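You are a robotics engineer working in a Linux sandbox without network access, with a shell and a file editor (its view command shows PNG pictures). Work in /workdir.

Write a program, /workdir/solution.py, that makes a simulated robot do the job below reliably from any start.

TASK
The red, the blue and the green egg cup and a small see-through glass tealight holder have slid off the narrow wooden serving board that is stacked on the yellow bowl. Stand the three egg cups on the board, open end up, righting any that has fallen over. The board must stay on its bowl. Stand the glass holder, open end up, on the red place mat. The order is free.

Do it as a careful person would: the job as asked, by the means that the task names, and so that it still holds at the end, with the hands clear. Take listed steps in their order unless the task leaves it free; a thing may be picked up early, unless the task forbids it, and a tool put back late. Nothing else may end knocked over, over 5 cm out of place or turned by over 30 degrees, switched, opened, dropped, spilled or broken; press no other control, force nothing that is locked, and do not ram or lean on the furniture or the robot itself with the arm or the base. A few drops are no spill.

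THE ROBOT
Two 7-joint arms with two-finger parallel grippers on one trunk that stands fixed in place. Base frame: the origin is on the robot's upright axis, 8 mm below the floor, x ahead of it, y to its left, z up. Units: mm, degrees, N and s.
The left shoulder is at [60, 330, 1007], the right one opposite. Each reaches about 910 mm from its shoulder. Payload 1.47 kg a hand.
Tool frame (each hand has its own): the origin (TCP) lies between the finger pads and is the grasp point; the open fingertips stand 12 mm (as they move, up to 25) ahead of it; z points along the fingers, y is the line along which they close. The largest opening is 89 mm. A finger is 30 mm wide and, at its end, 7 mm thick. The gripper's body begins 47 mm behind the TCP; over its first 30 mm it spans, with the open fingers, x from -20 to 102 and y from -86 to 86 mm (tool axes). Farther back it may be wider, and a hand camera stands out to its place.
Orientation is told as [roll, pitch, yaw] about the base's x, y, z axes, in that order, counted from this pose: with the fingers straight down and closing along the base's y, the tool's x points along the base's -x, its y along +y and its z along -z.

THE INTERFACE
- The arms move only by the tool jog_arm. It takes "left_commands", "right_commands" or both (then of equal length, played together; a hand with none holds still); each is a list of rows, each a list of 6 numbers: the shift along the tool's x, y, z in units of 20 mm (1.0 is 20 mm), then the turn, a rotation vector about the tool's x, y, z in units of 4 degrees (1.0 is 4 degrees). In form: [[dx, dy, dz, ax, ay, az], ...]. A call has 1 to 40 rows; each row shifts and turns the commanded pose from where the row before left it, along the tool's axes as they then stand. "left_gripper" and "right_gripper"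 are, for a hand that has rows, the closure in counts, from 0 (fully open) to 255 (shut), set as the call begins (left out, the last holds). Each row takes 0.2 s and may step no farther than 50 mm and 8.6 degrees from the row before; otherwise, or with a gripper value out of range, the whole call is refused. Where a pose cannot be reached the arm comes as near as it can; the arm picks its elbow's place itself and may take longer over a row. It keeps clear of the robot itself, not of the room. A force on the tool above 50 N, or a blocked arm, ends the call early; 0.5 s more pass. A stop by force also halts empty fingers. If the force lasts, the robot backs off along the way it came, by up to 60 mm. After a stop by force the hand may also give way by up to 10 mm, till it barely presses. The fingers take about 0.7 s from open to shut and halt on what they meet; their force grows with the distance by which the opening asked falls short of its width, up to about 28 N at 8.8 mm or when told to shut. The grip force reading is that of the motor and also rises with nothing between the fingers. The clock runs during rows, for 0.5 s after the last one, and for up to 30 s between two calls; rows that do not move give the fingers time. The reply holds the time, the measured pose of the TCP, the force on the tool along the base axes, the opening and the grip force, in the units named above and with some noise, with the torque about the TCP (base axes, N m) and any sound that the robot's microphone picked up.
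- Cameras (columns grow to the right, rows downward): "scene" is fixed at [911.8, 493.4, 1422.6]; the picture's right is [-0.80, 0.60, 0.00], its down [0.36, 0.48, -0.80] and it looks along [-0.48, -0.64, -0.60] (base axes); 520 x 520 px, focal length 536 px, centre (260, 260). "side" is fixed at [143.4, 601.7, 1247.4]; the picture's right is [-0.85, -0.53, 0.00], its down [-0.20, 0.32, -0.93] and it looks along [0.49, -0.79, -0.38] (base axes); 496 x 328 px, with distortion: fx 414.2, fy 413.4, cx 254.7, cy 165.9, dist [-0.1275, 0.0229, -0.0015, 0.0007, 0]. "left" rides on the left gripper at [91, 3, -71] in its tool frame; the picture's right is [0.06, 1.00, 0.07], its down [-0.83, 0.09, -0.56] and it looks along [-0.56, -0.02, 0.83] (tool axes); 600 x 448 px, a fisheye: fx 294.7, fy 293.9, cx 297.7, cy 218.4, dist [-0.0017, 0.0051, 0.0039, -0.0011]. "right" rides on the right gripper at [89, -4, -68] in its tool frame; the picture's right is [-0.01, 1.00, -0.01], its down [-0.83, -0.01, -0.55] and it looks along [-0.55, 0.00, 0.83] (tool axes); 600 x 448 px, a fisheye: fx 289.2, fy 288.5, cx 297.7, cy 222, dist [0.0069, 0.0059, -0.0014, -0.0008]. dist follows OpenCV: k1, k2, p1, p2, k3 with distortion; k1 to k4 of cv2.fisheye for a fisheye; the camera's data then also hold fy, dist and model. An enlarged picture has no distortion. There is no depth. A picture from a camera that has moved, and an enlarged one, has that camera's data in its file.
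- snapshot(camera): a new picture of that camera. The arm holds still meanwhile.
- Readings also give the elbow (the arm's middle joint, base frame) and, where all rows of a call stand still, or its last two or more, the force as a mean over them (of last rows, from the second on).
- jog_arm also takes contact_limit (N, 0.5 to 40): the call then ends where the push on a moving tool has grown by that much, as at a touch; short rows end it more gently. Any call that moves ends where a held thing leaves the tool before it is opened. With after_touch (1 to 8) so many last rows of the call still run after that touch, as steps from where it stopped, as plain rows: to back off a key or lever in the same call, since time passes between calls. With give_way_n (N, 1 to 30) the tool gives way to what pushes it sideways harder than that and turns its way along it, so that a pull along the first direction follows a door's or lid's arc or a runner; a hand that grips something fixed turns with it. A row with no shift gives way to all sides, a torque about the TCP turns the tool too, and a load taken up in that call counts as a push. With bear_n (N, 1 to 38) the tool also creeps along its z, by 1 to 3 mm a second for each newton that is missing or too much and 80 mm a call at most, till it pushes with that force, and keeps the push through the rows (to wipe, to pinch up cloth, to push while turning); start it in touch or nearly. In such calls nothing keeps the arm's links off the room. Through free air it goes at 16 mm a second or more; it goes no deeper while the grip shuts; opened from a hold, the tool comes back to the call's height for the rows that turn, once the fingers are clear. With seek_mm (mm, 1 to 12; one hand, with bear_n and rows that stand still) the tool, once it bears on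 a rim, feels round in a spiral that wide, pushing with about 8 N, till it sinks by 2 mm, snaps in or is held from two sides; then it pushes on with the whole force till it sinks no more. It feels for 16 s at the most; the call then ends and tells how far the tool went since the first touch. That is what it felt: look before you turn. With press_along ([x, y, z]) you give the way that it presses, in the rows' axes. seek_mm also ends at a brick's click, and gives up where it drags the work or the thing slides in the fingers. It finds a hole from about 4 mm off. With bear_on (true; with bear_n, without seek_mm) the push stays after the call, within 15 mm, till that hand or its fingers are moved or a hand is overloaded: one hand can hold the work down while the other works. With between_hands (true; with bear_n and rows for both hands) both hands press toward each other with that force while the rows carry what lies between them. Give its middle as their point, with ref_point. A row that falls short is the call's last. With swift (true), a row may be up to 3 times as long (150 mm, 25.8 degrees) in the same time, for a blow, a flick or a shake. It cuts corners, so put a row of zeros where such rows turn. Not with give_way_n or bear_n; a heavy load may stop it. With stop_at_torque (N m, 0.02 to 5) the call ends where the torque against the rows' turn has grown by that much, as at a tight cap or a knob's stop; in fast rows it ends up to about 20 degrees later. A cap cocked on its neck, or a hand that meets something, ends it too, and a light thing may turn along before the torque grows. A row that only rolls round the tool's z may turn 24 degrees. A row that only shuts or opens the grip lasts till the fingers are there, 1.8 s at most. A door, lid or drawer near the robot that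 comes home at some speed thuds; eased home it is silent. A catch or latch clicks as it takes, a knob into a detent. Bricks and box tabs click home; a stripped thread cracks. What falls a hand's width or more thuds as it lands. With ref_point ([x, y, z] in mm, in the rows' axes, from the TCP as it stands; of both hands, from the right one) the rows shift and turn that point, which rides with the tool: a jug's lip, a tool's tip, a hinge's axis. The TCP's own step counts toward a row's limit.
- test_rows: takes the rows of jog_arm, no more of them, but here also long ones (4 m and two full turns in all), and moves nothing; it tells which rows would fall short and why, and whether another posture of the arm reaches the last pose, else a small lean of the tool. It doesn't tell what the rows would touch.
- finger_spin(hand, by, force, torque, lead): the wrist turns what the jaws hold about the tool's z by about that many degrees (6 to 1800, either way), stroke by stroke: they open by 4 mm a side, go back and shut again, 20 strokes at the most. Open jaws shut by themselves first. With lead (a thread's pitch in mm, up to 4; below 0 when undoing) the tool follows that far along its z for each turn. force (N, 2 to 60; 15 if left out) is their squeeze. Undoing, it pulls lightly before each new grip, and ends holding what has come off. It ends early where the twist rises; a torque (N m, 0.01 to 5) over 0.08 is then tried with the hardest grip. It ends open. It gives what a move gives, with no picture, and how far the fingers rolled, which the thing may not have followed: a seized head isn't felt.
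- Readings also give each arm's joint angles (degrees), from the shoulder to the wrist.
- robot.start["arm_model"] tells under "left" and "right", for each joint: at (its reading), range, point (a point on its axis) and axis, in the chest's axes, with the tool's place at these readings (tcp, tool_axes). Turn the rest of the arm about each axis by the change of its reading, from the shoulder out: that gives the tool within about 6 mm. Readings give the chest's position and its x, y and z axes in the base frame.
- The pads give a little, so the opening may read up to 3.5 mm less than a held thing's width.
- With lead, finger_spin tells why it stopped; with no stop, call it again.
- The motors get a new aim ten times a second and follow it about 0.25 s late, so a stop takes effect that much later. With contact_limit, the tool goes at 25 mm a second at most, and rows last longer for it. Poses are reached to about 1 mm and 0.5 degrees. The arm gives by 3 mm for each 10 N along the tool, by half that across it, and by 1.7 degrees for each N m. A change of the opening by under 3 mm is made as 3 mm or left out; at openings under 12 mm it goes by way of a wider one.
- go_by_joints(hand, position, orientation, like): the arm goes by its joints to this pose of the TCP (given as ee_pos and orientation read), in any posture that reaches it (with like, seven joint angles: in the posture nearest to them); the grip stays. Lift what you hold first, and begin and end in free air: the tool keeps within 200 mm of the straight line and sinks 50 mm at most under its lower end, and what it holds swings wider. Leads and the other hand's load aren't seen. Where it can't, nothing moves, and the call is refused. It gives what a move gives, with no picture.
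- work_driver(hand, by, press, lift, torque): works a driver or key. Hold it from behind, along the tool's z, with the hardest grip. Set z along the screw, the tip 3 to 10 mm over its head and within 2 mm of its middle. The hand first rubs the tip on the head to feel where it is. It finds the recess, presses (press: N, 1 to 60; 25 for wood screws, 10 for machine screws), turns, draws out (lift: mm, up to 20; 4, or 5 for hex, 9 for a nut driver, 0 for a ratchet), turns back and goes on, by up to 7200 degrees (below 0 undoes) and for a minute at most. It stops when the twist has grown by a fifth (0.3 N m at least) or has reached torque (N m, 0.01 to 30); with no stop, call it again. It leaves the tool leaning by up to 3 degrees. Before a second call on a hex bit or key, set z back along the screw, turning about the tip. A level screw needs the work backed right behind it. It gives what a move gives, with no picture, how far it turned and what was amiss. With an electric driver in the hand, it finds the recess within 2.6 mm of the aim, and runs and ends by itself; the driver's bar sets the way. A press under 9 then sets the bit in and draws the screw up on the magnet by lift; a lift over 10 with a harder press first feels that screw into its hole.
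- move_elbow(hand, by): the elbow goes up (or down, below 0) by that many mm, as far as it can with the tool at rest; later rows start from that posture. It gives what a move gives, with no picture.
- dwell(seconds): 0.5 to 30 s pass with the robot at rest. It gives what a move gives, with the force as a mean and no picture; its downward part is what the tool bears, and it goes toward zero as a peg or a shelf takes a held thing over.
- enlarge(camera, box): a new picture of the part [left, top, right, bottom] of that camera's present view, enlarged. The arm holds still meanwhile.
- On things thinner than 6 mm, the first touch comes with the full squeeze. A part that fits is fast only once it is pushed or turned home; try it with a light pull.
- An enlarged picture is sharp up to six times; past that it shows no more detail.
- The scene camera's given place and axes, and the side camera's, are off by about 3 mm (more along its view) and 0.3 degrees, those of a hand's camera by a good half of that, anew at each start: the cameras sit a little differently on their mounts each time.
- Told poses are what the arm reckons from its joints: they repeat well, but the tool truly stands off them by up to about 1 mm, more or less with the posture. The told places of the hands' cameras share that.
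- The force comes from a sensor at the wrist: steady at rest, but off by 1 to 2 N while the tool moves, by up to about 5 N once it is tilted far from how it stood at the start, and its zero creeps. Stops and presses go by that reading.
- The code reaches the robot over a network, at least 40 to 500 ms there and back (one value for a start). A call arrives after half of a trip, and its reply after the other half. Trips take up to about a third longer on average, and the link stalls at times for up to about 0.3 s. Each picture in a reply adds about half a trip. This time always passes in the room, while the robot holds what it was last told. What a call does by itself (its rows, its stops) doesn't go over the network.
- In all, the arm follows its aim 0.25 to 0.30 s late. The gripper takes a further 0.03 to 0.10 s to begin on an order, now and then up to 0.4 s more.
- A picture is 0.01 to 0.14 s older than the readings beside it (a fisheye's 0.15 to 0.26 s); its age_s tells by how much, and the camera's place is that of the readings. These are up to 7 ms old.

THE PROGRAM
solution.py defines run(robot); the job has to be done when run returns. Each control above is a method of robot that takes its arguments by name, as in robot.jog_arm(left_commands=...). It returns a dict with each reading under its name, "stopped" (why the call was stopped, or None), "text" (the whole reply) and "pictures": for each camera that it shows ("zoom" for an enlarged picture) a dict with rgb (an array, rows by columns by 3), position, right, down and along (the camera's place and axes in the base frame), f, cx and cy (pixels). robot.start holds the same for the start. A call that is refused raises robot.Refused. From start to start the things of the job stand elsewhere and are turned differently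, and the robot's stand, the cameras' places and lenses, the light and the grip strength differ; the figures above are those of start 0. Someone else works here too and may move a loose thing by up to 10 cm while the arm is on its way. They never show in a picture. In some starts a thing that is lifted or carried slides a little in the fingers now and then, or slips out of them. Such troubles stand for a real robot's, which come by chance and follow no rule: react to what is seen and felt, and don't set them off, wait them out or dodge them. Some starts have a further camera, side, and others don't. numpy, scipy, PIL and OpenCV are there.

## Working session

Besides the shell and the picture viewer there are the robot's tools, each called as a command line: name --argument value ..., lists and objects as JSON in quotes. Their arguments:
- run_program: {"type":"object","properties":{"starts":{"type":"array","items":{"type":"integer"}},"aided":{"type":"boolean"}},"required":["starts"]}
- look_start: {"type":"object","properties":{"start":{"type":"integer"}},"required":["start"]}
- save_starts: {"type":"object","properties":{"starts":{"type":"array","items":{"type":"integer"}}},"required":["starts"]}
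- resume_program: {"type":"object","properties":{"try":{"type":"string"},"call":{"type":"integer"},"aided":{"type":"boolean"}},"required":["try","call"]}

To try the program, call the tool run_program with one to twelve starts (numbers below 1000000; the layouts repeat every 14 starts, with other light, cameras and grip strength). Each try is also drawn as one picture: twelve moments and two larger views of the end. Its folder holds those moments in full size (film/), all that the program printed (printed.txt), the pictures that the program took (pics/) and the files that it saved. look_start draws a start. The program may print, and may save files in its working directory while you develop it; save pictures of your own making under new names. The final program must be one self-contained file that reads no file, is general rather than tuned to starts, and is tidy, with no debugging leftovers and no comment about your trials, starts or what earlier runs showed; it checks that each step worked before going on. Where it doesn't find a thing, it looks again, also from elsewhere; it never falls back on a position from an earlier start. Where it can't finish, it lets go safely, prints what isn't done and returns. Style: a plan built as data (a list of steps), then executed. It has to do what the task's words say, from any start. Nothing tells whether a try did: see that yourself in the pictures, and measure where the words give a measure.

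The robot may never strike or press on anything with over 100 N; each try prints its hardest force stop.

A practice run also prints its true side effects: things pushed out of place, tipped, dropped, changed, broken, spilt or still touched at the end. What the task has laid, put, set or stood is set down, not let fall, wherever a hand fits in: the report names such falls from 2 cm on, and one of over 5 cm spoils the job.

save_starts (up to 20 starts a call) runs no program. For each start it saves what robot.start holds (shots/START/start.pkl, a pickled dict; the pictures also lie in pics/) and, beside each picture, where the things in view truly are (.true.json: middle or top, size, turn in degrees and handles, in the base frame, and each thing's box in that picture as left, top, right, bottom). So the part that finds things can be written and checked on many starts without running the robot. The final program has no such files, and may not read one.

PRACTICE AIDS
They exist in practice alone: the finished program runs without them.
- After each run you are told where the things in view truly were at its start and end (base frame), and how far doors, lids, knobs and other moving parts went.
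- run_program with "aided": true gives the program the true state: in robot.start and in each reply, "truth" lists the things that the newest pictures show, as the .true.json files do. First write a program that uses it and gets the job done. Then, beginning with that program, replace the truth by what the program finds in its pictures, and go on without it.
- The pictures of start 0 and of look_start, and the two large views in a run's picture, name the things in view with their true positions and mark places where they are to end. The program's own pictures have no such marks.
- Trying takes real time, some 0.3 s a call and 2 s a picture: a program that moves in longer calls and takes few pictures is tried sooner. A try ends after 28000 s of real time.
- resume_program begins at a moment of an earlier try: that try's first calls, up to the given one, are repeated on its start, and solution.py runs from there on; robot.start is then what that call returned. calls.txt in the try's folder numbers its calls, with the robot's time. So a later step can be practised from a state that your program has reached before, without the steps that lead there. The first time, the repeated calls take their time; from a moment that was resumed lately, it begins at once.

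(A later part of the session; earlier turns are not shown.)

```bash
cd /workdir && ls -la . src dev && wc -l src/*.py
```

```text
.:
total 56
drwxr-xr-x  9 agent agent  4096 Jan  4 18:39 .
drwxr-xr-x 22 root  root   4096 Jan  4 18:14 ..
drwxr-xr-x  2 agent agent  4096 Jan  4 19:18 dev
drwxr-xr-x  2 agent agent  4096 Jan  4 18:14 pics
drwxr-xr-x 19 agent agent  4096 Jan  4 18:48 runs
drwxr-xr-x 22 agent agent  4096 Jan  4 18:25 shots
-rw-r--r--  1 agent agent 14561 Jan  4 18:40 solution.py
drwxr-xr-x  2 agent agent  4096 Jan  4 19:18 src
drwxr-xr-x  3 agent agent  4096 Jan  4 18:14 start0
drwxr-xr-x  2 agent agent  4096 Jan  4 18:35 view

dev:
total 32
drwxr-xr-x 2 agent agent 4096 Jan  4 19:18 .
drwxr-xr-x 9 agent agent 4096 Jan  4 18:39 ..
-rw-r--r-- 1 agent agent 2656 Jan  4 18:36 base.py
-rw-r--r-- 1 agent agent 1720 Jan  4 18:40 collect.py
-rw-r--r-- 1 agent agent  871 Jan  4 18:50 data.py
-rw-r--r-- 1 agent agent 1618 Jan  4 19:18 eval_plan.py
-rw-r--r-- 1 agent agent  882 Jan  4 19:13 eval_scene.py
-rw-r--r-- 1 agent agent  763 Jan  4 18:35 mont.py

src:
total 76
drwxr-xr-x 2 agent agent  4096 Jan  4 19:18 .
drwxr-xr-x 9 agent agent  4096 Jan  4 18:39 ..
-rw-r--r-- 1 agent agent  5712 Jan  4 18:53 10_geometry.py
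-rw-r--r-- 1 agent agent  3848 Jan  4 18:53 20_view.py
-rw-r--r-- 1 agent agent  6244 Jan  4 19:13 30_scene.py
-rw-r--r-- 1 agent agent  5037 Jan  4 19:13 40_find.py
-rw-r--r-- 1 agent agent  3842 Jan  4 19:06 42_table.py
-rw-r--r-- 1 agent agent 10285 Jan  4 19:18 44_cups.py
-rw-r--r-- 1 agent agent  4800 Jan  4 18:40 50_arm.py
-rw-r--r-- 1 agent agent 14057 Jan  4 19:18 60_plan.py
  169 src/10_geometry.py
   86 src/20_view.py
  155 src/30_scene.py
  103 src/40_find.py
   79 src/42_table.py
  199 src/44_cups.py
  104 src/50_arm.py
  252 src/60_plan.py
 1147 total
```

```bash
cd /workdir && cat src/10_geometry.py src/20_view.py src/30_scene.py
```

```text
"""Stand three egg cups on the serving board and the glass holder on the place mat.

Lengths are in mm and angles in radians, in the robot's base frame, unless a name says otherwise.
"""
import itertools
import math
from collections import namedtuple
from dataclasses import dataclass, field, replace
from functools import cached_property, lru_cache

import cv2
import numpy as np
from scipy import ndimage, optimize
from scipy.spatial.transform import Rotation

# ---------------------------------------------------------------- geometry

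UP = np.array([0.0, 0.0, 1.0])
DEG = math.pi / 180
HANDS = ("left", "right")


class Pose(namedtuple("Pose", "p R")):
    """A tool pose: the place of the TCP and the tool's axes as columns."""

    def shifted(self, offset):
        return Pose(self.p + offset, self.R)

    def to_base(self, points):
        return points @ self.R.T + self.p

    def to_tool(self, points):
        return (points - self.p) @ self.R


def norm(v):
    return np.linalg.norm(v, axis=-1)


def unit(v):
    v = np.asarray(v, float)
    return v / (norm(v)[..., None] + 1e-12)


def wrap(angle):
    return (angle + math.pi) % (2 * math.pi) - math.pi


def level(heading):
    """The horizontal unit vector with this heading."""
    return np.array([math.cos(heading), math.sin(heading), 0.0])


def heading_of(v):
    return math.atan2(v[1], v[0])


def angle_between(a, b):
    return math.acos(np.clip(unit(a) @ unit(b), -1, 1))


def rotation(vector):
    return cv2.Rodrigues(np.asarray(vector, float))[0]


def swing(a, b):
    """The smallest rotation vector that turns direction a into b."""
    axis = np.cross(a, b)
    if norm(axis) < 1e-9:
        axis = np.cross(a, np.roll(a, 1) + (0.3, 0.5, 0.0))
    return unit(axis) * angle_between(a, b)


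def tool_axes(lean, heading):
    """Fingers down with the camera toward heading, then leant by a horizontal rotation vector."""
    return rotation(lean) @ rotation(UP * heading) @ np.diag([1.0, -1.0, -1.0])


def lean_and_heading(axes):
    lean = swing(-UP, axes[:, 2])
    return lean, heading_of(rotation(-lean) @ axes[:, 0])


def plane_grid(origin, first, second, rows, columns):
    """A 2-D array of places: origin + row * first + column * second."""
    return origin + rows[:, None, None] * first + columns[None, :, None] * second


def ramp(value, low, high):
    return np.clip((value - low) / (high - low), 0, 1)


def maximise(score, start, steps, effort=400):
    """Climb from start; returns the best parameters and their score."""
    start, steps = np.asarray(start, float), np.asarray(steps, float)
    simplex = np.vstack([np.zeros(len(start)), np.eye(len(start))])
    best = optimize.minimize(lambda u: -score(start + u * steps), simplex[0], method="Nelder-Mead",
                             options={"initial_simplex": simplex, "xatol": 0.02, "fatol": 1e-4, "maxfev": effort})
    return start + best.x * steps, -best.fun


def circle(radius, height=0.0, count=24):
    t = np.arange(count) * 2 * math.pi / count
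    return np.stack([radius * np.cos(t), radius * np.sin(t), np.full(count, height)], 1)


# ---------------------------------------------------------------- the hand's shape

FULL_OPENING = 88.8
PAD_HALF_WIDTH = 15.0
PAD_LENGTH = 39.0
TOOL_LENGTH = 247.0
WRIST_OFFSET = 76.0
WRIST_REACH = 632.0
MAX_SPIN = 140 * DEG


def fingertip(opening):
    """How far the fingertips stand ahead of the TCP; they swing forward as they close."""
    return math.sqrt(55.0 ** 2 - (opening / 2 - 9) ** 2) - 30


def block(xs, ys, zs):
    return np.array(list(itertools.product(xs, ys, zs)), float)


def prism(outline, half_width):
    """Corners, ordered like block's, of a four-sided outline in the tool's x-z plane."""
    a, b, c, d = outline
    return np.array([(x, y, z) for pair in ((a, b), (d, c))
                     for y in (-half_width, half_width) for x, z in pair], float)


def hand_parts(opening):
    """The hand as six-faced convex parts in the tool frame: (fingers, body)."""
    half, tip = opening / 2, fingertip(opening)
    finger = [block((-PAD_HALF_WIDTH, PAD_HALF_WIDTH), (half, half + 7.5), (tip - PAD_LENGTH, tip)),
              block((-8, 8), (half + 7, half + 13), (tip - PAD_LENGTH, tip - 8))]
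    links = [block((-15, 15), (half + 1, half + 18), (tip - 62, tip - PAD_LENGTH)),
             block((-7, 7), (half + 15, half + 33), (tip - 70, tip - 50)),
             block((-7, 7), (half + 25, max(half + 42, 53)), (-88, tip - 62))]
    body = [prism(((-21, -47), (-37, -150), (38, -150), (30, -47)), 52),
            block((-56, -32), (-17, 17), (-119, -82)),
            prism(((73, -77), (87, -101), (113, -86), (99, -63)), 17),
            prism(((33, -117), (38, -127), (84, -97), (78, -88)), 7),
            block((-39, 39), (-42, 48), (-290, -150))]
    mirror = np.array([1, -1, 1])
    return (finger + [part * mirror for part in finger],
            links + [part * mirror for part in links] + body)


def surface_points(corners, spacing):
    c = corners.reshape(2, 2, 2, 3)
    ticks = [np.linspace(0, 1, int(norm(edge - c[0, 0, 0]) / spacing) + 2)
             for edge in (c[1, 0, 0], c[0, 1, 0], c[0, 0, 1])]
    t = np.array(list(itertools.product(*ticks)))
    t = t[((t == 0) | (t == 1)).any(1)]
    w = np.stack([1 - t, t], 2)
    return np.einsum("ni,nj,nk,ijkd->nd", w[:, 0], w[:, 1], w[:, 2], c)


@lru_cache(maxsize=None)
def hand_points(opening):
    """Points on the hand's surface at a whole-millimetre opening: (fingers, body)."""
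    fingers, body = hand_parts(opening)
    return (np.vstack([surface_points(part, 7) for part in fingers]),
            np.vstack([surface_points(part, 12 if part[:, 2].max() > -140 else 25) for part in body]))


# ---------------------------------------------------------------- pictures

LENS_HALF_ANGLE = 58 * DEG


def camera_pose(picture):
    return Pose(np.array(picture["position"], float),
                np.array([picture[k] for k in ("right", "down", "along")], float).T)


class View:
    """A hand camera's picture, with its lens model and the part that the hand itself hides."""

    def __init__(self, picture, mount, opening):
        self.rgb = np.ascontiguousarray(picture["rgb"])
        self.position, self.axes = camera_pose(picture)
        self.tool = Pose(self.position - self.axes @ mount.R.T @ mount.p, self.axes @ mount.R.T)
        self.focal = np.array([picture["f"], picture.get("fy", picture["f"])], float)
        self.centre = np.array([picture["cx"], picture["cy"]], float) - 0.5
        self.fisheye = np.array(picture["dist"]) if picture.get("model") == "fisheye" else None
        self.shape = self.rgb.shape[:2]
        fingers, body = hand_parts(opening)
        outlines = [self.tool.to_base(surface_points(part, 12)) for part in fingers + body[:7]]
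        rim = 2 * int(self.focal[0] * 0.025) + 1
        self.clear = 1 - cv2.dilate(self.cover(outlines), np.ones((rim, rim), np.uint8))
        self.clear[self.rays(self.pixels) @ self.axes[:, 2] < math.cos(LENS_HALF_ANGLE)] = 0

    @property
    def pixels(self):
        return np.dstack(np.meshgrid(np.arange(self.shape[1]), np.arange(self.shape[0])))

    @cached_property
    def logs(self):
        return np.log(cv2.GaussianBlur(self.rgb.astype(np.float32), (0, 0), 0.7) + 8)

    @cached_property
    def dark_lines(self):
        """How much darker than its two sides each pixel of a thin line is."""
        size = 2 * int(self.focal[0] * 0.012) + 1
        disc = cv2.getStructuringElement(cv2.MORPH_ELLIPSE, (size, size))
        depth = cv2.morphologyEx(self.logs[..., :2].mean(2), cv2.MORPH_BLACKHAT, disc)
        return cv2.GaussianBlur(np.tanh(depth / 0.6), (0, 0), size / 12)

    def _stretch(self, angle):
        return 1 + sum(k * angle ** (2 * i + 2) for i, k in enumerate(self.fisheye))

    def project(self, points):
        q = (points - self.position) @ self.axes
        if self.fisheye is None:
            scale = 1 / np.maximum(q[..., 2], 1.0)
        else:
            r = np.hypot(q[..., 0], q[..., 1]) + 1e-9
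            angle = np.minimum(np.arctan2(r, q[..., 2]), 1.6)
            scale = angle * self._stretch(angle) / r
        return q[..., :2] * scale[..., None] * self.focal + self.centre

    def rays(self, pixels):
        q = (np.asarray(pixels, float) - self.centre) / self.focal
        r = norm(q)[..., None] + 1e-9
        if self.fisheye is None:
            angle = np.arctan(r)
        else:
            angle = r
            for _ in range(4):
                angle = r / self._stretch(angle)
        return np.concatenate([q / r * np.sin(angle), np.cos(angle)], -1) @ self.axes.T

    def on_plane(self, pixels, height):
        rays = self.rays(pixels)
        return self.position + rays * (height - self.position[2]) / np.minimum(rays[..., 2:], -1e-3)

    def cover(self, bodies):
        """A mask of what these convex bodies, each given by points, cover in the picture."""
        mask = np.zeros(self.shape, np.uint8)
        for points in bodies:
            pixels = np.clip(self.project(points), -8000, 8000) * 16
            cv2.fillConvexPoly(mask, cv2.convexHull(pixels.round().astype(np.int32)), 1, shift=4)
        return mask

    def sample(self, image, points):
        """An image of this view read at a 2-D array of places, and where they are in sight."""
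        pixels = self.project(points).astype(np.float32)
        seen = cv2.remap(self.clear, pixels, None, cv2.INTER_NEAREST) > 0
        return cv2.remap(image, pixels, None, cv2.INTER_LINEAR, borderMode=cv2.BORDER_REPLICATE), seen


# ---------------------------------------------------------------- the model of the table

WORK_LOW, WORK_HIGH = np.array([270.0, -810.0]), np.array([1020.0, 810.0])
MAP_CELL = 6.0
CUPS = ("red", "blue", "green")
GLASS = "glass"
BOARD_THICKNESS = 5.6
BOWL_HEIGHT = 81.0
MAT_THICKNESS = 1.5

# Outlines of the round things, foot first: (radius, height over the middle).
CUP_OUTLINE = np.array([(19.1, -21.1), (8.8, -9.5), (20.9, 7.0), (21.75, 21.1)])
GLASS_OUTLINE = np.array([(30.0, -29.0), (34.0, -23.0), (34.0, 29.0)])
BOWL_OUTLINE = np.array([(52.0, -40.5), (69.0, -22.0), (78.0, 0.0), (83.0, 30.0), (90.0, 35.0), (90.0, 40.5)])


def work_grid(height, cell=MAP_CELL):
    """Places that cover all that the arms can reach, at one height."""
    xs, ys = (np.arange(low, high, cell) for low, high in zip(WORK_LOW, WORK_HIGH))
    return plane_grid(height * UP, level(0), level(90 * DEG), xs, ys)


def read_map(cells, points, floor=0.0):
    """A map of the work area, flat or solid, read at these points."""
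    index = (points - np.append(WORK_LOW, floor))[..., :cells.ndim] / MAP_CELL
    values = ndimage.map_coordinates(cells, index.reshape(-1, cells.ndim).T, order=1, mode="nearest")
    return values.reshape(np.shape(points)[:-1])


@dataclass(frozen=True, eq=False)
class Vessel:
    """A round, open thing; its axis points from its foot to its open end."""
    name: str
    centre: np.ndarray
    axis: np.ndarray
    outline: np.ndarray

    @property
    def radius(self):
        return self.outline[-1, 0]

    @property
    def half_height(self):
        return self.outline[-1, 1]

    @property
    def tilt(self):
        return angle_between(self.axis, UP)

    def rings(self, count=16):
        turned = circle(1.0, count=count) @ rotation(swing(UP, self.axis)).T
        return self.centre + self.outline[:, :1, None] * turned + self.outline[:, 1:, None] * self.axis

    def resting_on(self, height):
        return replace(self, centre=self.centre + UP * (height - self.rings(32)[..., 2].min()))

    def held_at(self, pose):
        """This thing in the tool's frame."""
        return replace(self, centre=pose.to_tool(self.centre), axis=self.axis @ pose.R)

    def carried_to(self, pose):
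        """This thing, given in the tool's frame, in the base frame."""
        return replace(self, centre=pose.to_base(self.centre), axis=pose.R @ self.axis)

    def distance(self, points):
        offset = points - self.centre
        reach = norm(offset)
        distance = reach - norm(self.outline).max()
        near = distance < 25
        if near.any():
            height = offset[near] @ self.axis
            q = np.stack([np.sqrt(np.maximum(reach[near] ** 2 - height ** 2, 0)), height], 1)
            line = np.vstack([self.outline[0] * (0, 1), self.outline, self.outline[-1] * (0, 1)])
            sides, rel = np.diff(line, axis=0), q[:, None] - line[:-1]
            along = np.clip((rel * sides).sum(2) / (sides ** 2).sum(1), 0, 1)
            inside = q[:, 0] < np.interp(height, self.outline[:, 1], self.outline[:, 0], -1, -1)
            distance[near] = norm(rel - along[..., None] * sides).min(1) * np.where(inside, -1, 1)
        return distance


@dataclass(frozen=True, eq=False)
class Board:
    """The serving board; top is the middle of its upper face."""
    top: np.ndarray
    heading: float
    length: float
    width: float

    @cached_property
    def frame(self):
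        return Pose(self.top, rotation(UP * self.heading))

    @property
    def corners(self):
        return self.frame.to_base(block((-0.5, 0.5), (-0.5, 0.5), (0,)) * (self.length, self.width, 0))

    def margin(self, points):
        """How far inside the board's outline these points lie, seen from above."""
        return (np.array([self.length, self.width]) / 2 - abs(self.frame.to_tool(points)[..., :2])).min(-1)

    def distance(self, points):
        size = np.array([self.length, self.width, BOARD_THICKNESS])
        out = abs(self.frame.to_tool(points) + UP * BOARD_THICKNESS / 2) - size / 2
        return norm(np.maximum(out, 0)) + np.minimum(out.max(-1), 0)


@dataclass
class Scene:
    """What is known of the table. The maps hold how far inside the mat and the table top a place
    lies, and how tall the other things stand there."""
    table: float
    board: Board
    bowl: Vessel
    mat: np.ndarray
    top: np.ndarray
    clutter: np.ndarray
    things: dict = field(default_factory=dict)

    @cached_property
    def clutter_distance(self):
        solid = np.arange(0, 330, MAP_CELL) < self.clutter[..., None]
        solid[0, 0, 0] = True
        return np.float32(ndimage.distance_transform_edt(~solid) * MAP_CELL - MAP_CELL / 2)

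    def distance(self, points, ignore=None):
        """The distance from each point to the nearest thing on the table."""
        solids = [self.board, self.bowl] + [t for t in self.things.values() if t.name != ignore]
        return np.min([read_map(self.clutter_distance, points, self.table)]
                      + [solid.distance(points) for solid in solids], 0)

    def hidden(self, points, eye):
        """Whether the board or the bowl stands between these points and the eye."""
        rays = points[..., None, :] + unit(eye - points)[..., None, :] * np.arange(20, 200, 5)[:, None]
        return (np.minimum(self.board.distance(rays), self.bowl.distance(rays)) < 3).any(-1)

    def over_board(self, thing):
        return thing.centre[2] > self.board.top[2] and self.board.margin(thing.centre) > 0

    def floor_under(self, thing):
        """The height of the flat face that the thing rests on, or None if it is caught in the bowl."""
        if self.over_board(thing):
            return self.board.top[2]
        if norm((thing.centre - self.bowl.centre)[:2]) < self.bowl.radius - 12:
            return None
        return self.table + (MAT_THICKNESS if read_map(self.mat, thing.centre) > 0 else 0.0)

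    def in_place(self, name):
        thing = self.things.get(name)
        if thing is None or thing.tilt > 12 * DEG:
            return False
        if name == GLASS:
            return read_map(self.mat, thing.centre) > thing.radius + 15
        return self.over_board(thing) and self.board.margin(thing.centre) > thing.radius
```

```bash
cd /workdir && cat src/40_find.py src/42_table.py
```

```text
# ---------------------------------------------------------------- finding things

def mean_over(views, images, points, least=2.0):
    """The mean of the views' images at these places; places seen by few views count for less."""
    total, count = 0.0, 0.0
    for view, image in zip(views, images):
        values, seen = view.sample(image, points)
        total, count = total + values * seen, count + seen
    return (total / np.maximum(count, least)).astype(np.float32)


def edge_field(views, grid):
    """The edges that the views agree on in a level plane, as vectors at twice their normal's heading."""
    total, count = 0.0, 0.0
    for view in views:
        image, seen = view.sample(view.logs, grid)
        gx, gy = cv2.Sobel(image, -1, 0, 1) / 4, cv2.Sobel(image, -1, 1, 0) / 4
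        edges = cv2.blur(np.dstack([(gx * gx - gy * gy).sum(2), 2 * (gx * gy).sum(2)]), (3, 3))
        total, count = total + edges * (seen / (norm(edges) + 0.01))[..., None], count + seen
    return (total / np.maximum(count, 4)[..., None]).astype(np.float32)


def find_rings(views, radius, heights, count):
    """The middles of the clearest level rings of about this radius."""
    cell = 3.0
    span = np.arange(-int(radius / cell) - 4, int(radius / cell) + 5) * cell
    x, y = np.meshgrid(span, span, indexing="ij")
    line = np.exp(-((np.hypot(x, y) - radius) / (2 + radius / 25)) ** 2)
    kernels = [line / line.sum() * wave(2 * np.arctan2(y, x)) for wave in (np.cos, np.sin)]
    grids, matches = np.array([work_grid(height, cell) for height in heights]), []
    for grid in grids:
        edges = edge_field(views, grid)
        edges *= norm(edges)[..., None]
        matches.append(sum(cv2.filter2D(edges[..., i], -1, kernels[i]) for i in (0, 1)))
    return peaks(np.array(matches), grids, count, radius)


def peaks(scores, places, count, apart):
    """The places of the highest scores that lie this far apart on the table."""
    found = []
    for _ in range(count):
        best = np.unravel_index(scores.argmax(), scores.shape)
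        if scores[best] <= 0:
            break
        found.append((places[best], scores[best]))
        scores = np.where(norm((places - places[best])[..., :2]) > apart, scores, 0)
    return found


def edge_strength(views, points, normals):
    """The mean contrast across edges through these points (rows of the arrays are edges)."""
    total, count = 0.0, 1e-6
    for view in views:
        inner, seen = view.sample(view.logs, points - 1.5 * normals)
        outer, _ = view.sample(view.logs, points + 1.5 * normals)
        step = norm(cv2.blur(inner - outer, (3, 1)))
        total, count = total + (np.sqrt(step + 0.01) * seen).sum(), count + seen.sum()
    return total / count


def find_board(views, rim):
    """The board over the bowl's rim, from the edges that agree between the views at that height."""
    cell, half = 1.5, 160
    span = np.arange(-half, half + 1) * cell
    grid = plane_grid(rim + 4 * UP, level(0), level(90 * DEG), span, span)
    tensor = edge_field(views, grid)

    def edges_along(heading):
        along, across = level(heading)[:2], level(heading + 90 * DEG)[:2]
        at = (plane_grid(0, along, across, span, span) / cell + half).astype(np.float32)
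        turned = cv2.remap(tensor, at[..., 1], at[..., 0], cv2.INTER_LINEAR)
        return -turned @ level(2 * heading)[:2]

    def best_pair(profile, shortest, longest, off_centre):
        gap, middle = span[None] - span[:, None], (span[None] + span[:, None]) / 2
        root = np.sqrt(np.maximum(profile, 0))
        score = (root[None] + root[:, None]) * (gap > shortest) * (gap < longest) * (abs(middle) < off_centre)
        return score.max(), middle.flat[score.argmax()], gap.flat[score.argmax()]

    (_, side, width), heading = max((best_pair(edges_along(h)[abs(span) < 130].mean(0), 80, 110, 45), h)
                                    for h in np.arange(0, 180, 1) * DEG)
    ends = -edges_along(heading)[:, abs(span - side) < width / 2 - 4].mean(1)
    _, shift, length = best_pair(ends, 3.0 * width, 3.45 * width, 65)
    centre = rim + shift * level(heading) + side * level(heading + 90 * DEG) + 4 * UP

    def outline_strength(q):
        along, across, t = level(q[3]), level(q[3] + 90 * DEG), np.linspace(-0.46, 0.46, 40)[:, None]
        normals = np.array([across, -across, along, -along])[:, None]
        lines = np.array([t * q[4] * along] * 2 + [t * q[5] * across] * 2)
        return edge_strength(views, q[:3] + lines + normals * q[[5, 5, 4, 4], None, None] / 2, normals)

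    q, strength = maximise(outline_strength, [*centre, heading, length, width], [1, 1, 2, 0.01, 2, 2])
    return Board(q[:3] + 1.5 * UP, *q[3:]) if strength > 0.3 else None


def fit_bowl(views, rim):
    """The bowl, from the outer edge of its rim."""
    normals = circle(1.0, count=120)[None]
    q, _ = maximise(lambda q: edge_strength(views, np.append(q[:2], rim[2]) + q[2] * normals, normals),
                    [*rim[:2], 88.0], [3, 3, 2])
    return np.append(q[:2], rim[2])


def table_colour(view, bowl, table):
    """The table's commonest colour in this view, as logarithms."""
    grid = work_grid(table, 12.0)
    colours, seen = view.sample(view.logs, grid)
    colours = colours[seen & (grid[..., 0] > bowl[0] - 70)]
    colours = colours[colours[:, 1] >= np.median(colours[:, 1])]
    mode = np.median(colours, 0)
    for _ in range(5):
        mode = np.average(colours, 0, np.exp(-(norm(colours - mode) / 0.2) ** 2))
    return mode


def largest(mask):
    labels, count = ndimage.label(mask)
    return labels == 1 + np.bincount(labels.ravel(), minlength=2)[1:].argmax() if count else mask


def depth_inside(mask):
    return ndimage.distance_transform_edt(np.pad(mask, 1))[1:-1, 1:-1] * MAP_CELL


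def find_mat(views, colours, table):
    """A map of how far inside the red mat each place lies."""
    reddish = []
    for view, colour in zip(views, colours):
        redness = view.logs[..., 0] - view.logs[..., 1]
        reddish.append(np.float32((redness > max(0.27, colour[0] - colour[1] + 0.07))
                                  & (view.logs[..., 1] < colour[1] - 0.08)))
    mask = mean_over(views, reddish, work_grid(table)) > 0.55
    mask = ndimage.binary_opening(ndimage.binary_fill_holes(mask), iterations=5)
    return depth_inside(largest(mask))


def find_table_top(views, bowl, table):
    """A map of how far behind the table's near edge each place lies."""
    grid = work_grid(table, 3.0)
    edges, best = edge_field(views, grid), (0.0, 0.0, 0.0)
    for heading in np.arange(-25, 25, 0.5) * DEG:
        depth = (bowl - grid) @ level(heading)
        front = (depth > 60) & (depth < 330)
        votes = np.bincount((depth[front] / 3).round().astype(int), edges[front] @ level(2 * heading)[:2])
        best = max(best, (votes.max(), 3.0 * votes.argmax(), heading))
    return (work_grid(table) - bowl) @ level(best[2]) + best[1]


def backgrounds(views, colours, table, mat, top):
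    """For each view, the pixels that show nothing but table, mat or floor."""
    shade = mean_over(views, [v.logs[..., 1] - c[1] for v, c in zip(views, colours)], work_grid(table))
    darkest = np.clip(0.72 * np.percentile(shade[mat > 0], 12), -0.9, -0.4)
    for view, colour in zip(views, colours):
        red, green, blue = np.moveaxis(view.logs - colour, 2, 0)
        ground = view.on_plane(view.pixels, table)
        inside = read_map(top, ground)
        floor, warmth = (inside < 0) & (view.clear > 0), red - blue
        plain = (green > darkest) & (red - green > -0.25)
        plain &= cv2.morphologyEx(green, cv2.MORPH_GRADIENT, np.ones((3, 3))) < 0.2
        if floor.any():
            plain[floor] = warmth[floor] < np.median(warmth[floor]) + 0.15
        plain |= (read_map(ndimage.grey_dilation(mat, 3), ground) > 0) | (abs(inside) < 9)
        yield cv2.morphologyEx(np.uint8(plain), cv2.MORPH_OPEN, np.ones((9, 9), np.uint8))


def map_clutter(views, plains, table, board):
    """A map of how tall things stand: the air is empty where views see the background through it."""
    air = np.stack([work_grid(table + height) for height in np.arange(3, 250, MAP_CELL)], 2)
    flat = air.reshape(air.shape[0], -1, 3)
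    empty, looks = 0, 0
    for view, plain in zip(views, plains):
        kind, seen = view.sample(np.where(view.cover([board.corners]), 2, plain).astype(np.uint8), flat)
        seen &= (kind < 2) | (flat[..., 2] > board.top[2])
        empty, looks = empty + (seen & (kind > 0)), looks + seen
    solid = ((empty < 2) & (empty < 0.21 * looks) & (looks >= 2)).reshape(air.shape[:3])
    layer, heights = solid[..., 0], np.zeros(air.shape[:2])
    for k in range(solid.shape[2]):
        layer = ndimage.binary_dilation(layer) & solid[..., k:k + 3].any(2)
        heights[layer & solid[..., k]] = (k + 1) * MAP_CELL
    return ndimage.grey_opening(heights, 2)
```

```bash
cd /workdir && cat src/44_cups.py src/50_arm.py
```

```text
def cup_colours(logs, background):
    """How surely each pixel shows each cup's glaze, from 0 to 1."""
    red, green, blue = np.moveaxis(logs, -1, 0)
    warmth = background[0] - background[1]
    reddish = max(0.55, warmth + 0.35)
    return {"red": ramp(red - green, reddish, reddish + 0.3),
            "blue": ramp(blue - red, 0.1, 0.35) * ramp(blue - green, 0, 0.12) * ramp(background[0] - red, 0.15, 0.4),
            "green": (ramp(green - red + warmth, 0.08, 0.2) * ramp(green - blue, 0.15, 0.35)
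                      * ramp(background[0] - red, 0.25, 0.5))}


class Patch:
    """The part of a view round one cup, as evidence for (+1) and against (-1) the cup being there."""

    def __init__(self, view, name, centre, cell, hidden=None):
        self.eye, self.range = view.position, norm(centre - view.position)
        self.axes = rotation(swing(view.axes[:, 2], centre - view.position)) @ view.axes
        self.cell, self.half = cell, int(54 / cell)
        span = np.arange(-self.half, self.half + 1) * cell
        grid = plane_grid(centre, self.axes[:, 1], self.axes[:, 0], span, span)
        logs, seen = view.sample(view.logs, grid)
        shown = logs[seen] if seen.any() else logs[0]
        colours = cup_colours(logs, np.median(shown[shown[:, 1] >= np.median(shown[:, 1])], 0))
        if hidden is not None:
            coarse = cv2.resize(grid, (30, 30))
            seen &= cv2.resize(np.float32(hidden(coarse, self.eye)), seen.shape) < 0.3
        warmth = logs[..., 0] - logs[..., 1] - np.median(shown[:, 0] - shown[:, 1])
        murky = ramp(np.median(shown[:, 0]) - logs[..., 0], 0.3, 0.6) * ramp(-warmth, -0.03, 0.05)
        doubt = np.max([murky, *colours.values()], 0)
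        self.seen, self.own = seen, colours[name] * seen
        self.openness = seen[norm(grid - centre) < 28].mean()
        disc = cv2.getStructuringElement(cv2.MORPH_ELLIPSE, (int(6 / cell) | 1,) * 2)
        filled = ndimage.binary_fill_holes(cv2.morphologyEx(self.own, cv2.MORPH_CLOSE, disc) > 0.5)
        self.evidence = np.float32(np.maximum(self.own - (1 - self.own) * (1 - 0.85 * doubt), 1.5 * filled - 1) * seen)

    def silhouette(self, rings):
        q = (rings - self.eye) @ self.axes
        pixels = (16 * (q[..., :2] / q[..., 2:] * self.range / self.cell + self.half)).round().astype(np.int32)
        mask = np.zeros(self.evidence.shape, np.uint8)
        for part in (pixels[:2], pixels[1:]):
            cv2.fillConvexPoly(mask, cv2.convexHull(part.reshape(-1, 2)), 255, cv2.LINE_AA, 4)
        return cv2.erode(mask, None).astype(np.float32) / 255

    def support(self, rings):
        return float(self.silhouette(rings).ravel() @ self.evidence.ravel()) * self.cell ** 2 / 1500


def support(patches, cup):
    rings = cup.rings()
    return sum(patch.support(rings) for patch in patches)


def likeness(patches, cup):
    """How well the cup's outline matches the colour in the patches: 1 at best, near 0 for other things."""
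    inside = outside = area = 0.0
    for patch in patches:
        mask = patch.silhouette(cup.rings())
        around = cv2.dilate(mask, np.ones((int(20 / patch.cell) | 1,) * 2, np.uint8)) - mask
        inside += (mask * (patch.evidence > 0.1)).sum() * patch.cell ** 2
        outside += (around * patch.own).sum() * patch.cell ** 2
        area += (mask * patch.seen).sum() * patch.cell ** 2
    return (inside - outside) / max(area, 700)


def refine_cup(patches, cup, floor=None, resize=False, effort=250):
    """Shift and turn the cup until its outline fits best; with floor, it keeps touching that height."""
    sideways = rotation(swing(UP, cup.axis))[:, :2]

    def varied(q):
        trial = replace(cup, centre=cup.centre + q[:3], axis=unit(cup.axis + sideways @ q[3:5]))
        if resize:
            trial = replace(trial, outline=CUP_OUTLINE * np.clip(q[5], 0.93, 1.07))
        return trial

    def score(q):
        trial = varied(q)
        gap = 0.0 if floor is None else trial.rings()[..., 2].min() - floor
        return support(patches, trial) - 0.004 * len(patches) * math.hypot(gap, 1)

    size = cup.radius / CUP_OUTLINE[-1, 0]
    q, best = maximise(score, [0.0] * 5 + [size] * resize, [3, 3, 3, 0.25, 0.25] + [0.03] * resize, effort)
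    return varied(q), best


def fit_cup(patches, cup, floor):
    """The pose of a cup near its given place, whichever way up it is."""
    axes = [UP, -UP] + [unit(level(h) + UP * rise) for rise, step in ((0, 45), (1.1, 90), (-1.1, 120))
                        for h in np.arange(0, 360, step) * DEG]
    trials = [refine_cup(patches, replace(cup, axis=axis), floor, effort=70) for axis in axes]
    shortlist = trials[:2] + sorted(trials[2:], key=lambda t: -t[1])[:3]
    trials = [refine_cup(patches, trial, floor) for trial, _ in shortlist]
    return refine_cup(patches, max(trials, key=lambda t: t[1])[0], floor, resize=True)[0]


def lying_axis(thing, heading):
    """The axis of a thing that lies on its side, on its rim and its widest part near the foot."""
    rise, run = thing.outline[-1] - thing.outline[thing.outline[:2, 0].argmax()]
    return unit(level(heading) + UP * rise / run)


def settled(thing, floor):
    """The thing in the resting pose that it is nearly in."""
    if floor is None:
        return thing
    for axis in (UP, -UP, lying_axis(thing, heading_of(thing.axis))):
        if angle_between(axis, thing.axis) < 11 * DEG:
            return replace(thing, axis=axis).resting_on(floor)
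    return thing.resting_on(floor)


def find_cup(views, colours, scene, name):
    """The cup of this colour on the table, on the board or in the bowl, or None."""
    cell = 4.0
    glaze = [np.float32(cup_colours(v.logs, c)[name]) for v, c in zip(views, colours)]
    grids = np.array([work_grid(scene.table + height, cell) for height in (22, 50, 80, 108)])
    scores = []
    for grid in grids:
        tint = mean_over(views, glaze, grid, 3) ** 2
        blob = cv2.GaussianBlur(tint, (0, 0), 11 / cell) - 1.6 * cv2.GaussianBlur(tint, (0, 0), 30 / cell)
        possible = (read_map(scene.top, grid) > 0) & (read_map(scene.clutter, grid) < 110)
        if scores:
            possible = (scene.board.margin(grid) > 0) | (scene.bowl.distance(grid) < 0)
        scores.append(blob * possible)
    best, found = 0.3, None
    for centre, _ in peaks(np.array(scores), grids, 4, 45):
        cup = Vessel(name, centre, UP, CUP_OUTLINE)
        for _ in range(2):
            floor = scene.floor_under(cup)
            cup = cup if floor is None else cup.resting_on(floor)
            patches = [Patch(view, name, cup.centre, 1.3, scene.hidden if floor else None) for view in views]
            patches = sorted(patches, key=lambda p: p.range / (p.openness + 0.01))[:4]
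            cup, moved = fit_cup(patches, cup, floor), cup.centre
            if norm(cup.centre - moved) < 10:
                break
        if likeness(patches, cup) > best:
            best, found = likeness(patches, cup), settled(cup, floor)
        if best > 0.7:
            break
    return found


def rim_darkness(views, glass):
    """How dark the top of the glass's wall is in the views, all the way round."""
    ring = circle(glass.radius - 3.3, glass.half_height - 1, 72) @ rotation(swing(UP, glass.axis)).T
    return float(mean_over(views, [v.dark_lines for v in views], glass.centre + ring[None], min(2, len(views))).mean())


def fit_glass(views, glass, reach=6.0):
    """The standing glass near its given place, and the darkness of its rim."""
    def moved(shift):
        return replace(glass, centre=glass.centre + np.append(shift, 0.0))

    shifts = list(itertools.product(np.arange(-reach, reach + 1, 2.0), repeat=2))
    start = max(shifts, key=lambda shift: rim_darkness(views, moved(shift)))
    shift, darkness = maximise(lambda shift: rim_darkness(views, moved(shift)), start, [1, 1])
    return moved(shift), darkness


def find_glass(views, colours, scene):
    """The standing glass: a dark ring through which the table or the mat shows. None if there is none."""
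    best, found = 0.035, None
    light = [np.float32(v.logs[..., 1] > c[1] - 0.6) for v, c in zip(views, colours)]
    for rim, roundness in find_rings(views, 31, [scene.table + 57], 6):
        glass, darkness = fit_glass(views, Vessel(GLASS, rim, UP, GLASS_OUTLINE).resting_on(scene.table))
        clear = mean_over(views, light, rim + circle(16.0)[None]).mean()
        score = roundness * darkness * (1.0 if read_map(scene.mat, rim) > 0 else ramp(clear, 0.1, 0.5))
        if score > best and read_map(scene.top, rim) > 0 and scene.bowl.distance(glass.centre) > 20:
            best, found = score, glass
    return found


def read_scene(views, table=None):
    """The scene in these views, or None if they show no bowl with a board. table is its felt height."""
    rings = find_rings(views, 86, np.arange(760, 930, 10) if table is None else [table + BOWL_HEIGHT], 1)
    board = find_board(views, rings[0][0]) if rings and rings[0][1] > 0.25 else None
    if board is None:
        return None
    if table is None:
        table = board.top[2] - BOARD_THICKNESS - BOWL_HEIGHT
    board = replace(board, top=np.append(board.top[:2], table + BOWL_HEIGHT + BOARD_THICKNESS))
    rim = fit_bowl(views, np.append(rings[0][0][:2], table + BOWL_HEIGHT - 2))
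    colours = [table_colour(view, rim, table) for view in views]
    mat, top = find_mat(views, colours, table), find_table_top(views, rim, table)
    clutter = map_clutter(views, backgrounds(views, colours, table, mat, top), table, board)
    scene = Scene(table, board, Vessel("bowl", rim, UP, BOWL_OUTLINE).resting_on(table), mat, top, clutter)
    found = [find_glass(views, colours, scene)] + [find_cup(views, colours, scene, name) for name in CUPS]
    scene.things = {thing.name: thing for thing in found if thing}
    grid = work_grid(table)
    known = scene.board.margin(grid) > -25
    for thing in (scene.bowl, *scene.things.values()):
        known |= norm((grid - thing.centre)[..., :2]) < thing.radius + 26
    clutter = ndimage.grey_opening(np.where(known, 0, clutter), 2)
    # Thin handles and rails on tall things hardly show, so those get room to spare.
    scene.clutter = np.maximum(clutter, ndimage.grey_dilation(np.where(clutter > 85, 1.3 * clutter, 0), 5))
    return scene




# ---------------------------------------------------------------- the arms

class Setback(Exception):
    """A step did not work out; the robot has to look again and plan anew."""


class Arm:
    """One arm with its gripper and camera."""

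    def __init__(self, robot, hand):
        self.robot, self.hand, self.reading = robot, hand, robot.start
        self.shoulder = np.add(robot.start["chest position"], robot.start["arm_model"][hand]["point"][0])
        self.side = 1 if hand == "left" else -1
        lens = camera_pose(robot.start["pictures"][hand])
        self.camera = Pose(self.pose.to_tool(lens.p), self.pose.R.T @ lens.R)

    @property
    def pose(self):
        turn = Rotation.from_euler("xyz", self.reading[self.hand + "_orientation"], degrees=True)
        return Pose(np.array(self.reading[self.hand + "_ee_pos"], float),
                    turn.as_matrix() @ np.diag([-1.0, 1.0, -1.0]))

    @property
    def opening(self):
        return self.reading[self.hand + "_gripper_width"]

    def bearing(self, point):
        return heading_of(point - self.shoulder)

    def posture(self, pose):
        """Where the wrist is at this pose, and how far the tool is spun from the middle of its range."""
        lean, heading = lean_and_heading(pose.R)
        flange = pose.p - TOOL_LENGTH * pose.R[:, 2]
        bearing = self.bearing(flange)
        return flange - WRIST_OFFSET * rotation(lean) @ level(bearing), wrap(heading - bearing)

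    def strain(self, pose):
        """A cost that is zero at easy poses and infinite at those out of reach."""
        wrist, spin = self.posture(pose)
        stretch, spread = norm(wrist - self.shoulder), norm((wrist - self.shoulder)[:2])
        if stretch > WRIST_REACH or spread < 170 or abs(spin) > MAX_SPIN:
            return math.inf
        return (max(0.0, stretch - WRIST_REACH + 40) / 40 + max(0.0, 250 - spread) / 60
                + (spin / MAX_SPIN) ** 4)

    def between(self, start, end, step, turn):
        """Poses along a straight move, turning the way that stays inside the wrist's range."""
        leans, headings = zip(lean_and_heading(start.R), lean_and_heading(end.R))
        spin = self.posture(end)[1] - self.posture(start)[1]
        sweep = spin + wrap(headings[1] - headings[0] - spin)
        if abs(wrap(sweep)) < 20 * DEG:
            sweep = wrap(sweep)
        count = math.ceil(max(norm(end.p - start.p) / step, (abs(sweep) + norm(leans[1] - leans[0])) / turn, 1))
        return [Pose(start.p + t * (end.p - start.p),
                     tool_axes(leans[0] + t * (leans[1] - leans[0]), headings[0] + t * sweep))
                for t in np.arange(1, count + 1) / count]

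    def trace(self, waypoints, step, turn):
        return [pose for a, b in zip(waypoints, waypoints[1:]) for pose in self.between(a, b, step, turn)]

    def rows(self, waypoints, step, turn):
        poses = [self.pose] + self.trace([self.pose] + list(waypoints), step, turn)
        return [[*(a.to_tool(b.p) / 20).tolist(),
                 *(Rotation.from_matrix(a.R.T @ b.R).as_rotvec(degrees=True) / 4).tolist()]
                for a, b in zip(poses, poses[1:])]

    def can_follow(self, waypoints):
        for coarse in (1, 1.5, 2.5):
            rows = self.rows(waypoints, 70 * coarse, 20 * DEG * coarse)
            if len(rows) <= 40:
                break
        try:
            reply = self.robot.test_rows(**{self.hand + "_commands": rows})
        except self.robot.Refused:
            return False
        return "fall short" not in reply["text"]

    def jog(self, rows, **options):
        """Play rows; returns why they were stopped, or None."""
        for first in range(0, len(rows), 40):
            self.reading = self.robot.jog_arm(**{self.hand + "_commands": rows[first:first + 40]}, **options)
            if self.reading["stopped"]:
                return self.reading["stopped"]
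        return None

    def move(self, waypoints, step=35.0, **options):
        stopped = self.jog(self.rows(waypoints, step, 8.4 * DEG) + [[0.0] * 6] * 2, **options)
        if stopped:
            raise Setback(f"the {self.hand} arm was stopped: {stopped}")
        if norm(self.pose.p - waypoints[-1].p) > 6:
            raise Setback(f"the {self.hand} arm fell short")

    def aim(self, eye, target, roll=0.0):
        """The tool pose that puts the camera at eye, looking at target."""
        along = unit(target - eye)
        axes = tool_axes(np.zeros(3), self.bearing(eye) + roll)
        axes = rotation(swing(axes @ self.camera.R[:, 2], -UP)) @ axes
        axes = rotation(swing(-UP, along)) @ axes
        return Pose(eye - axes @ self.camera.p, axes)

    def snapshot(self):
        return View(self.robot.snapshot(camera=self.hand)["pictures"][self.hand], self.camera, self.opening)
```

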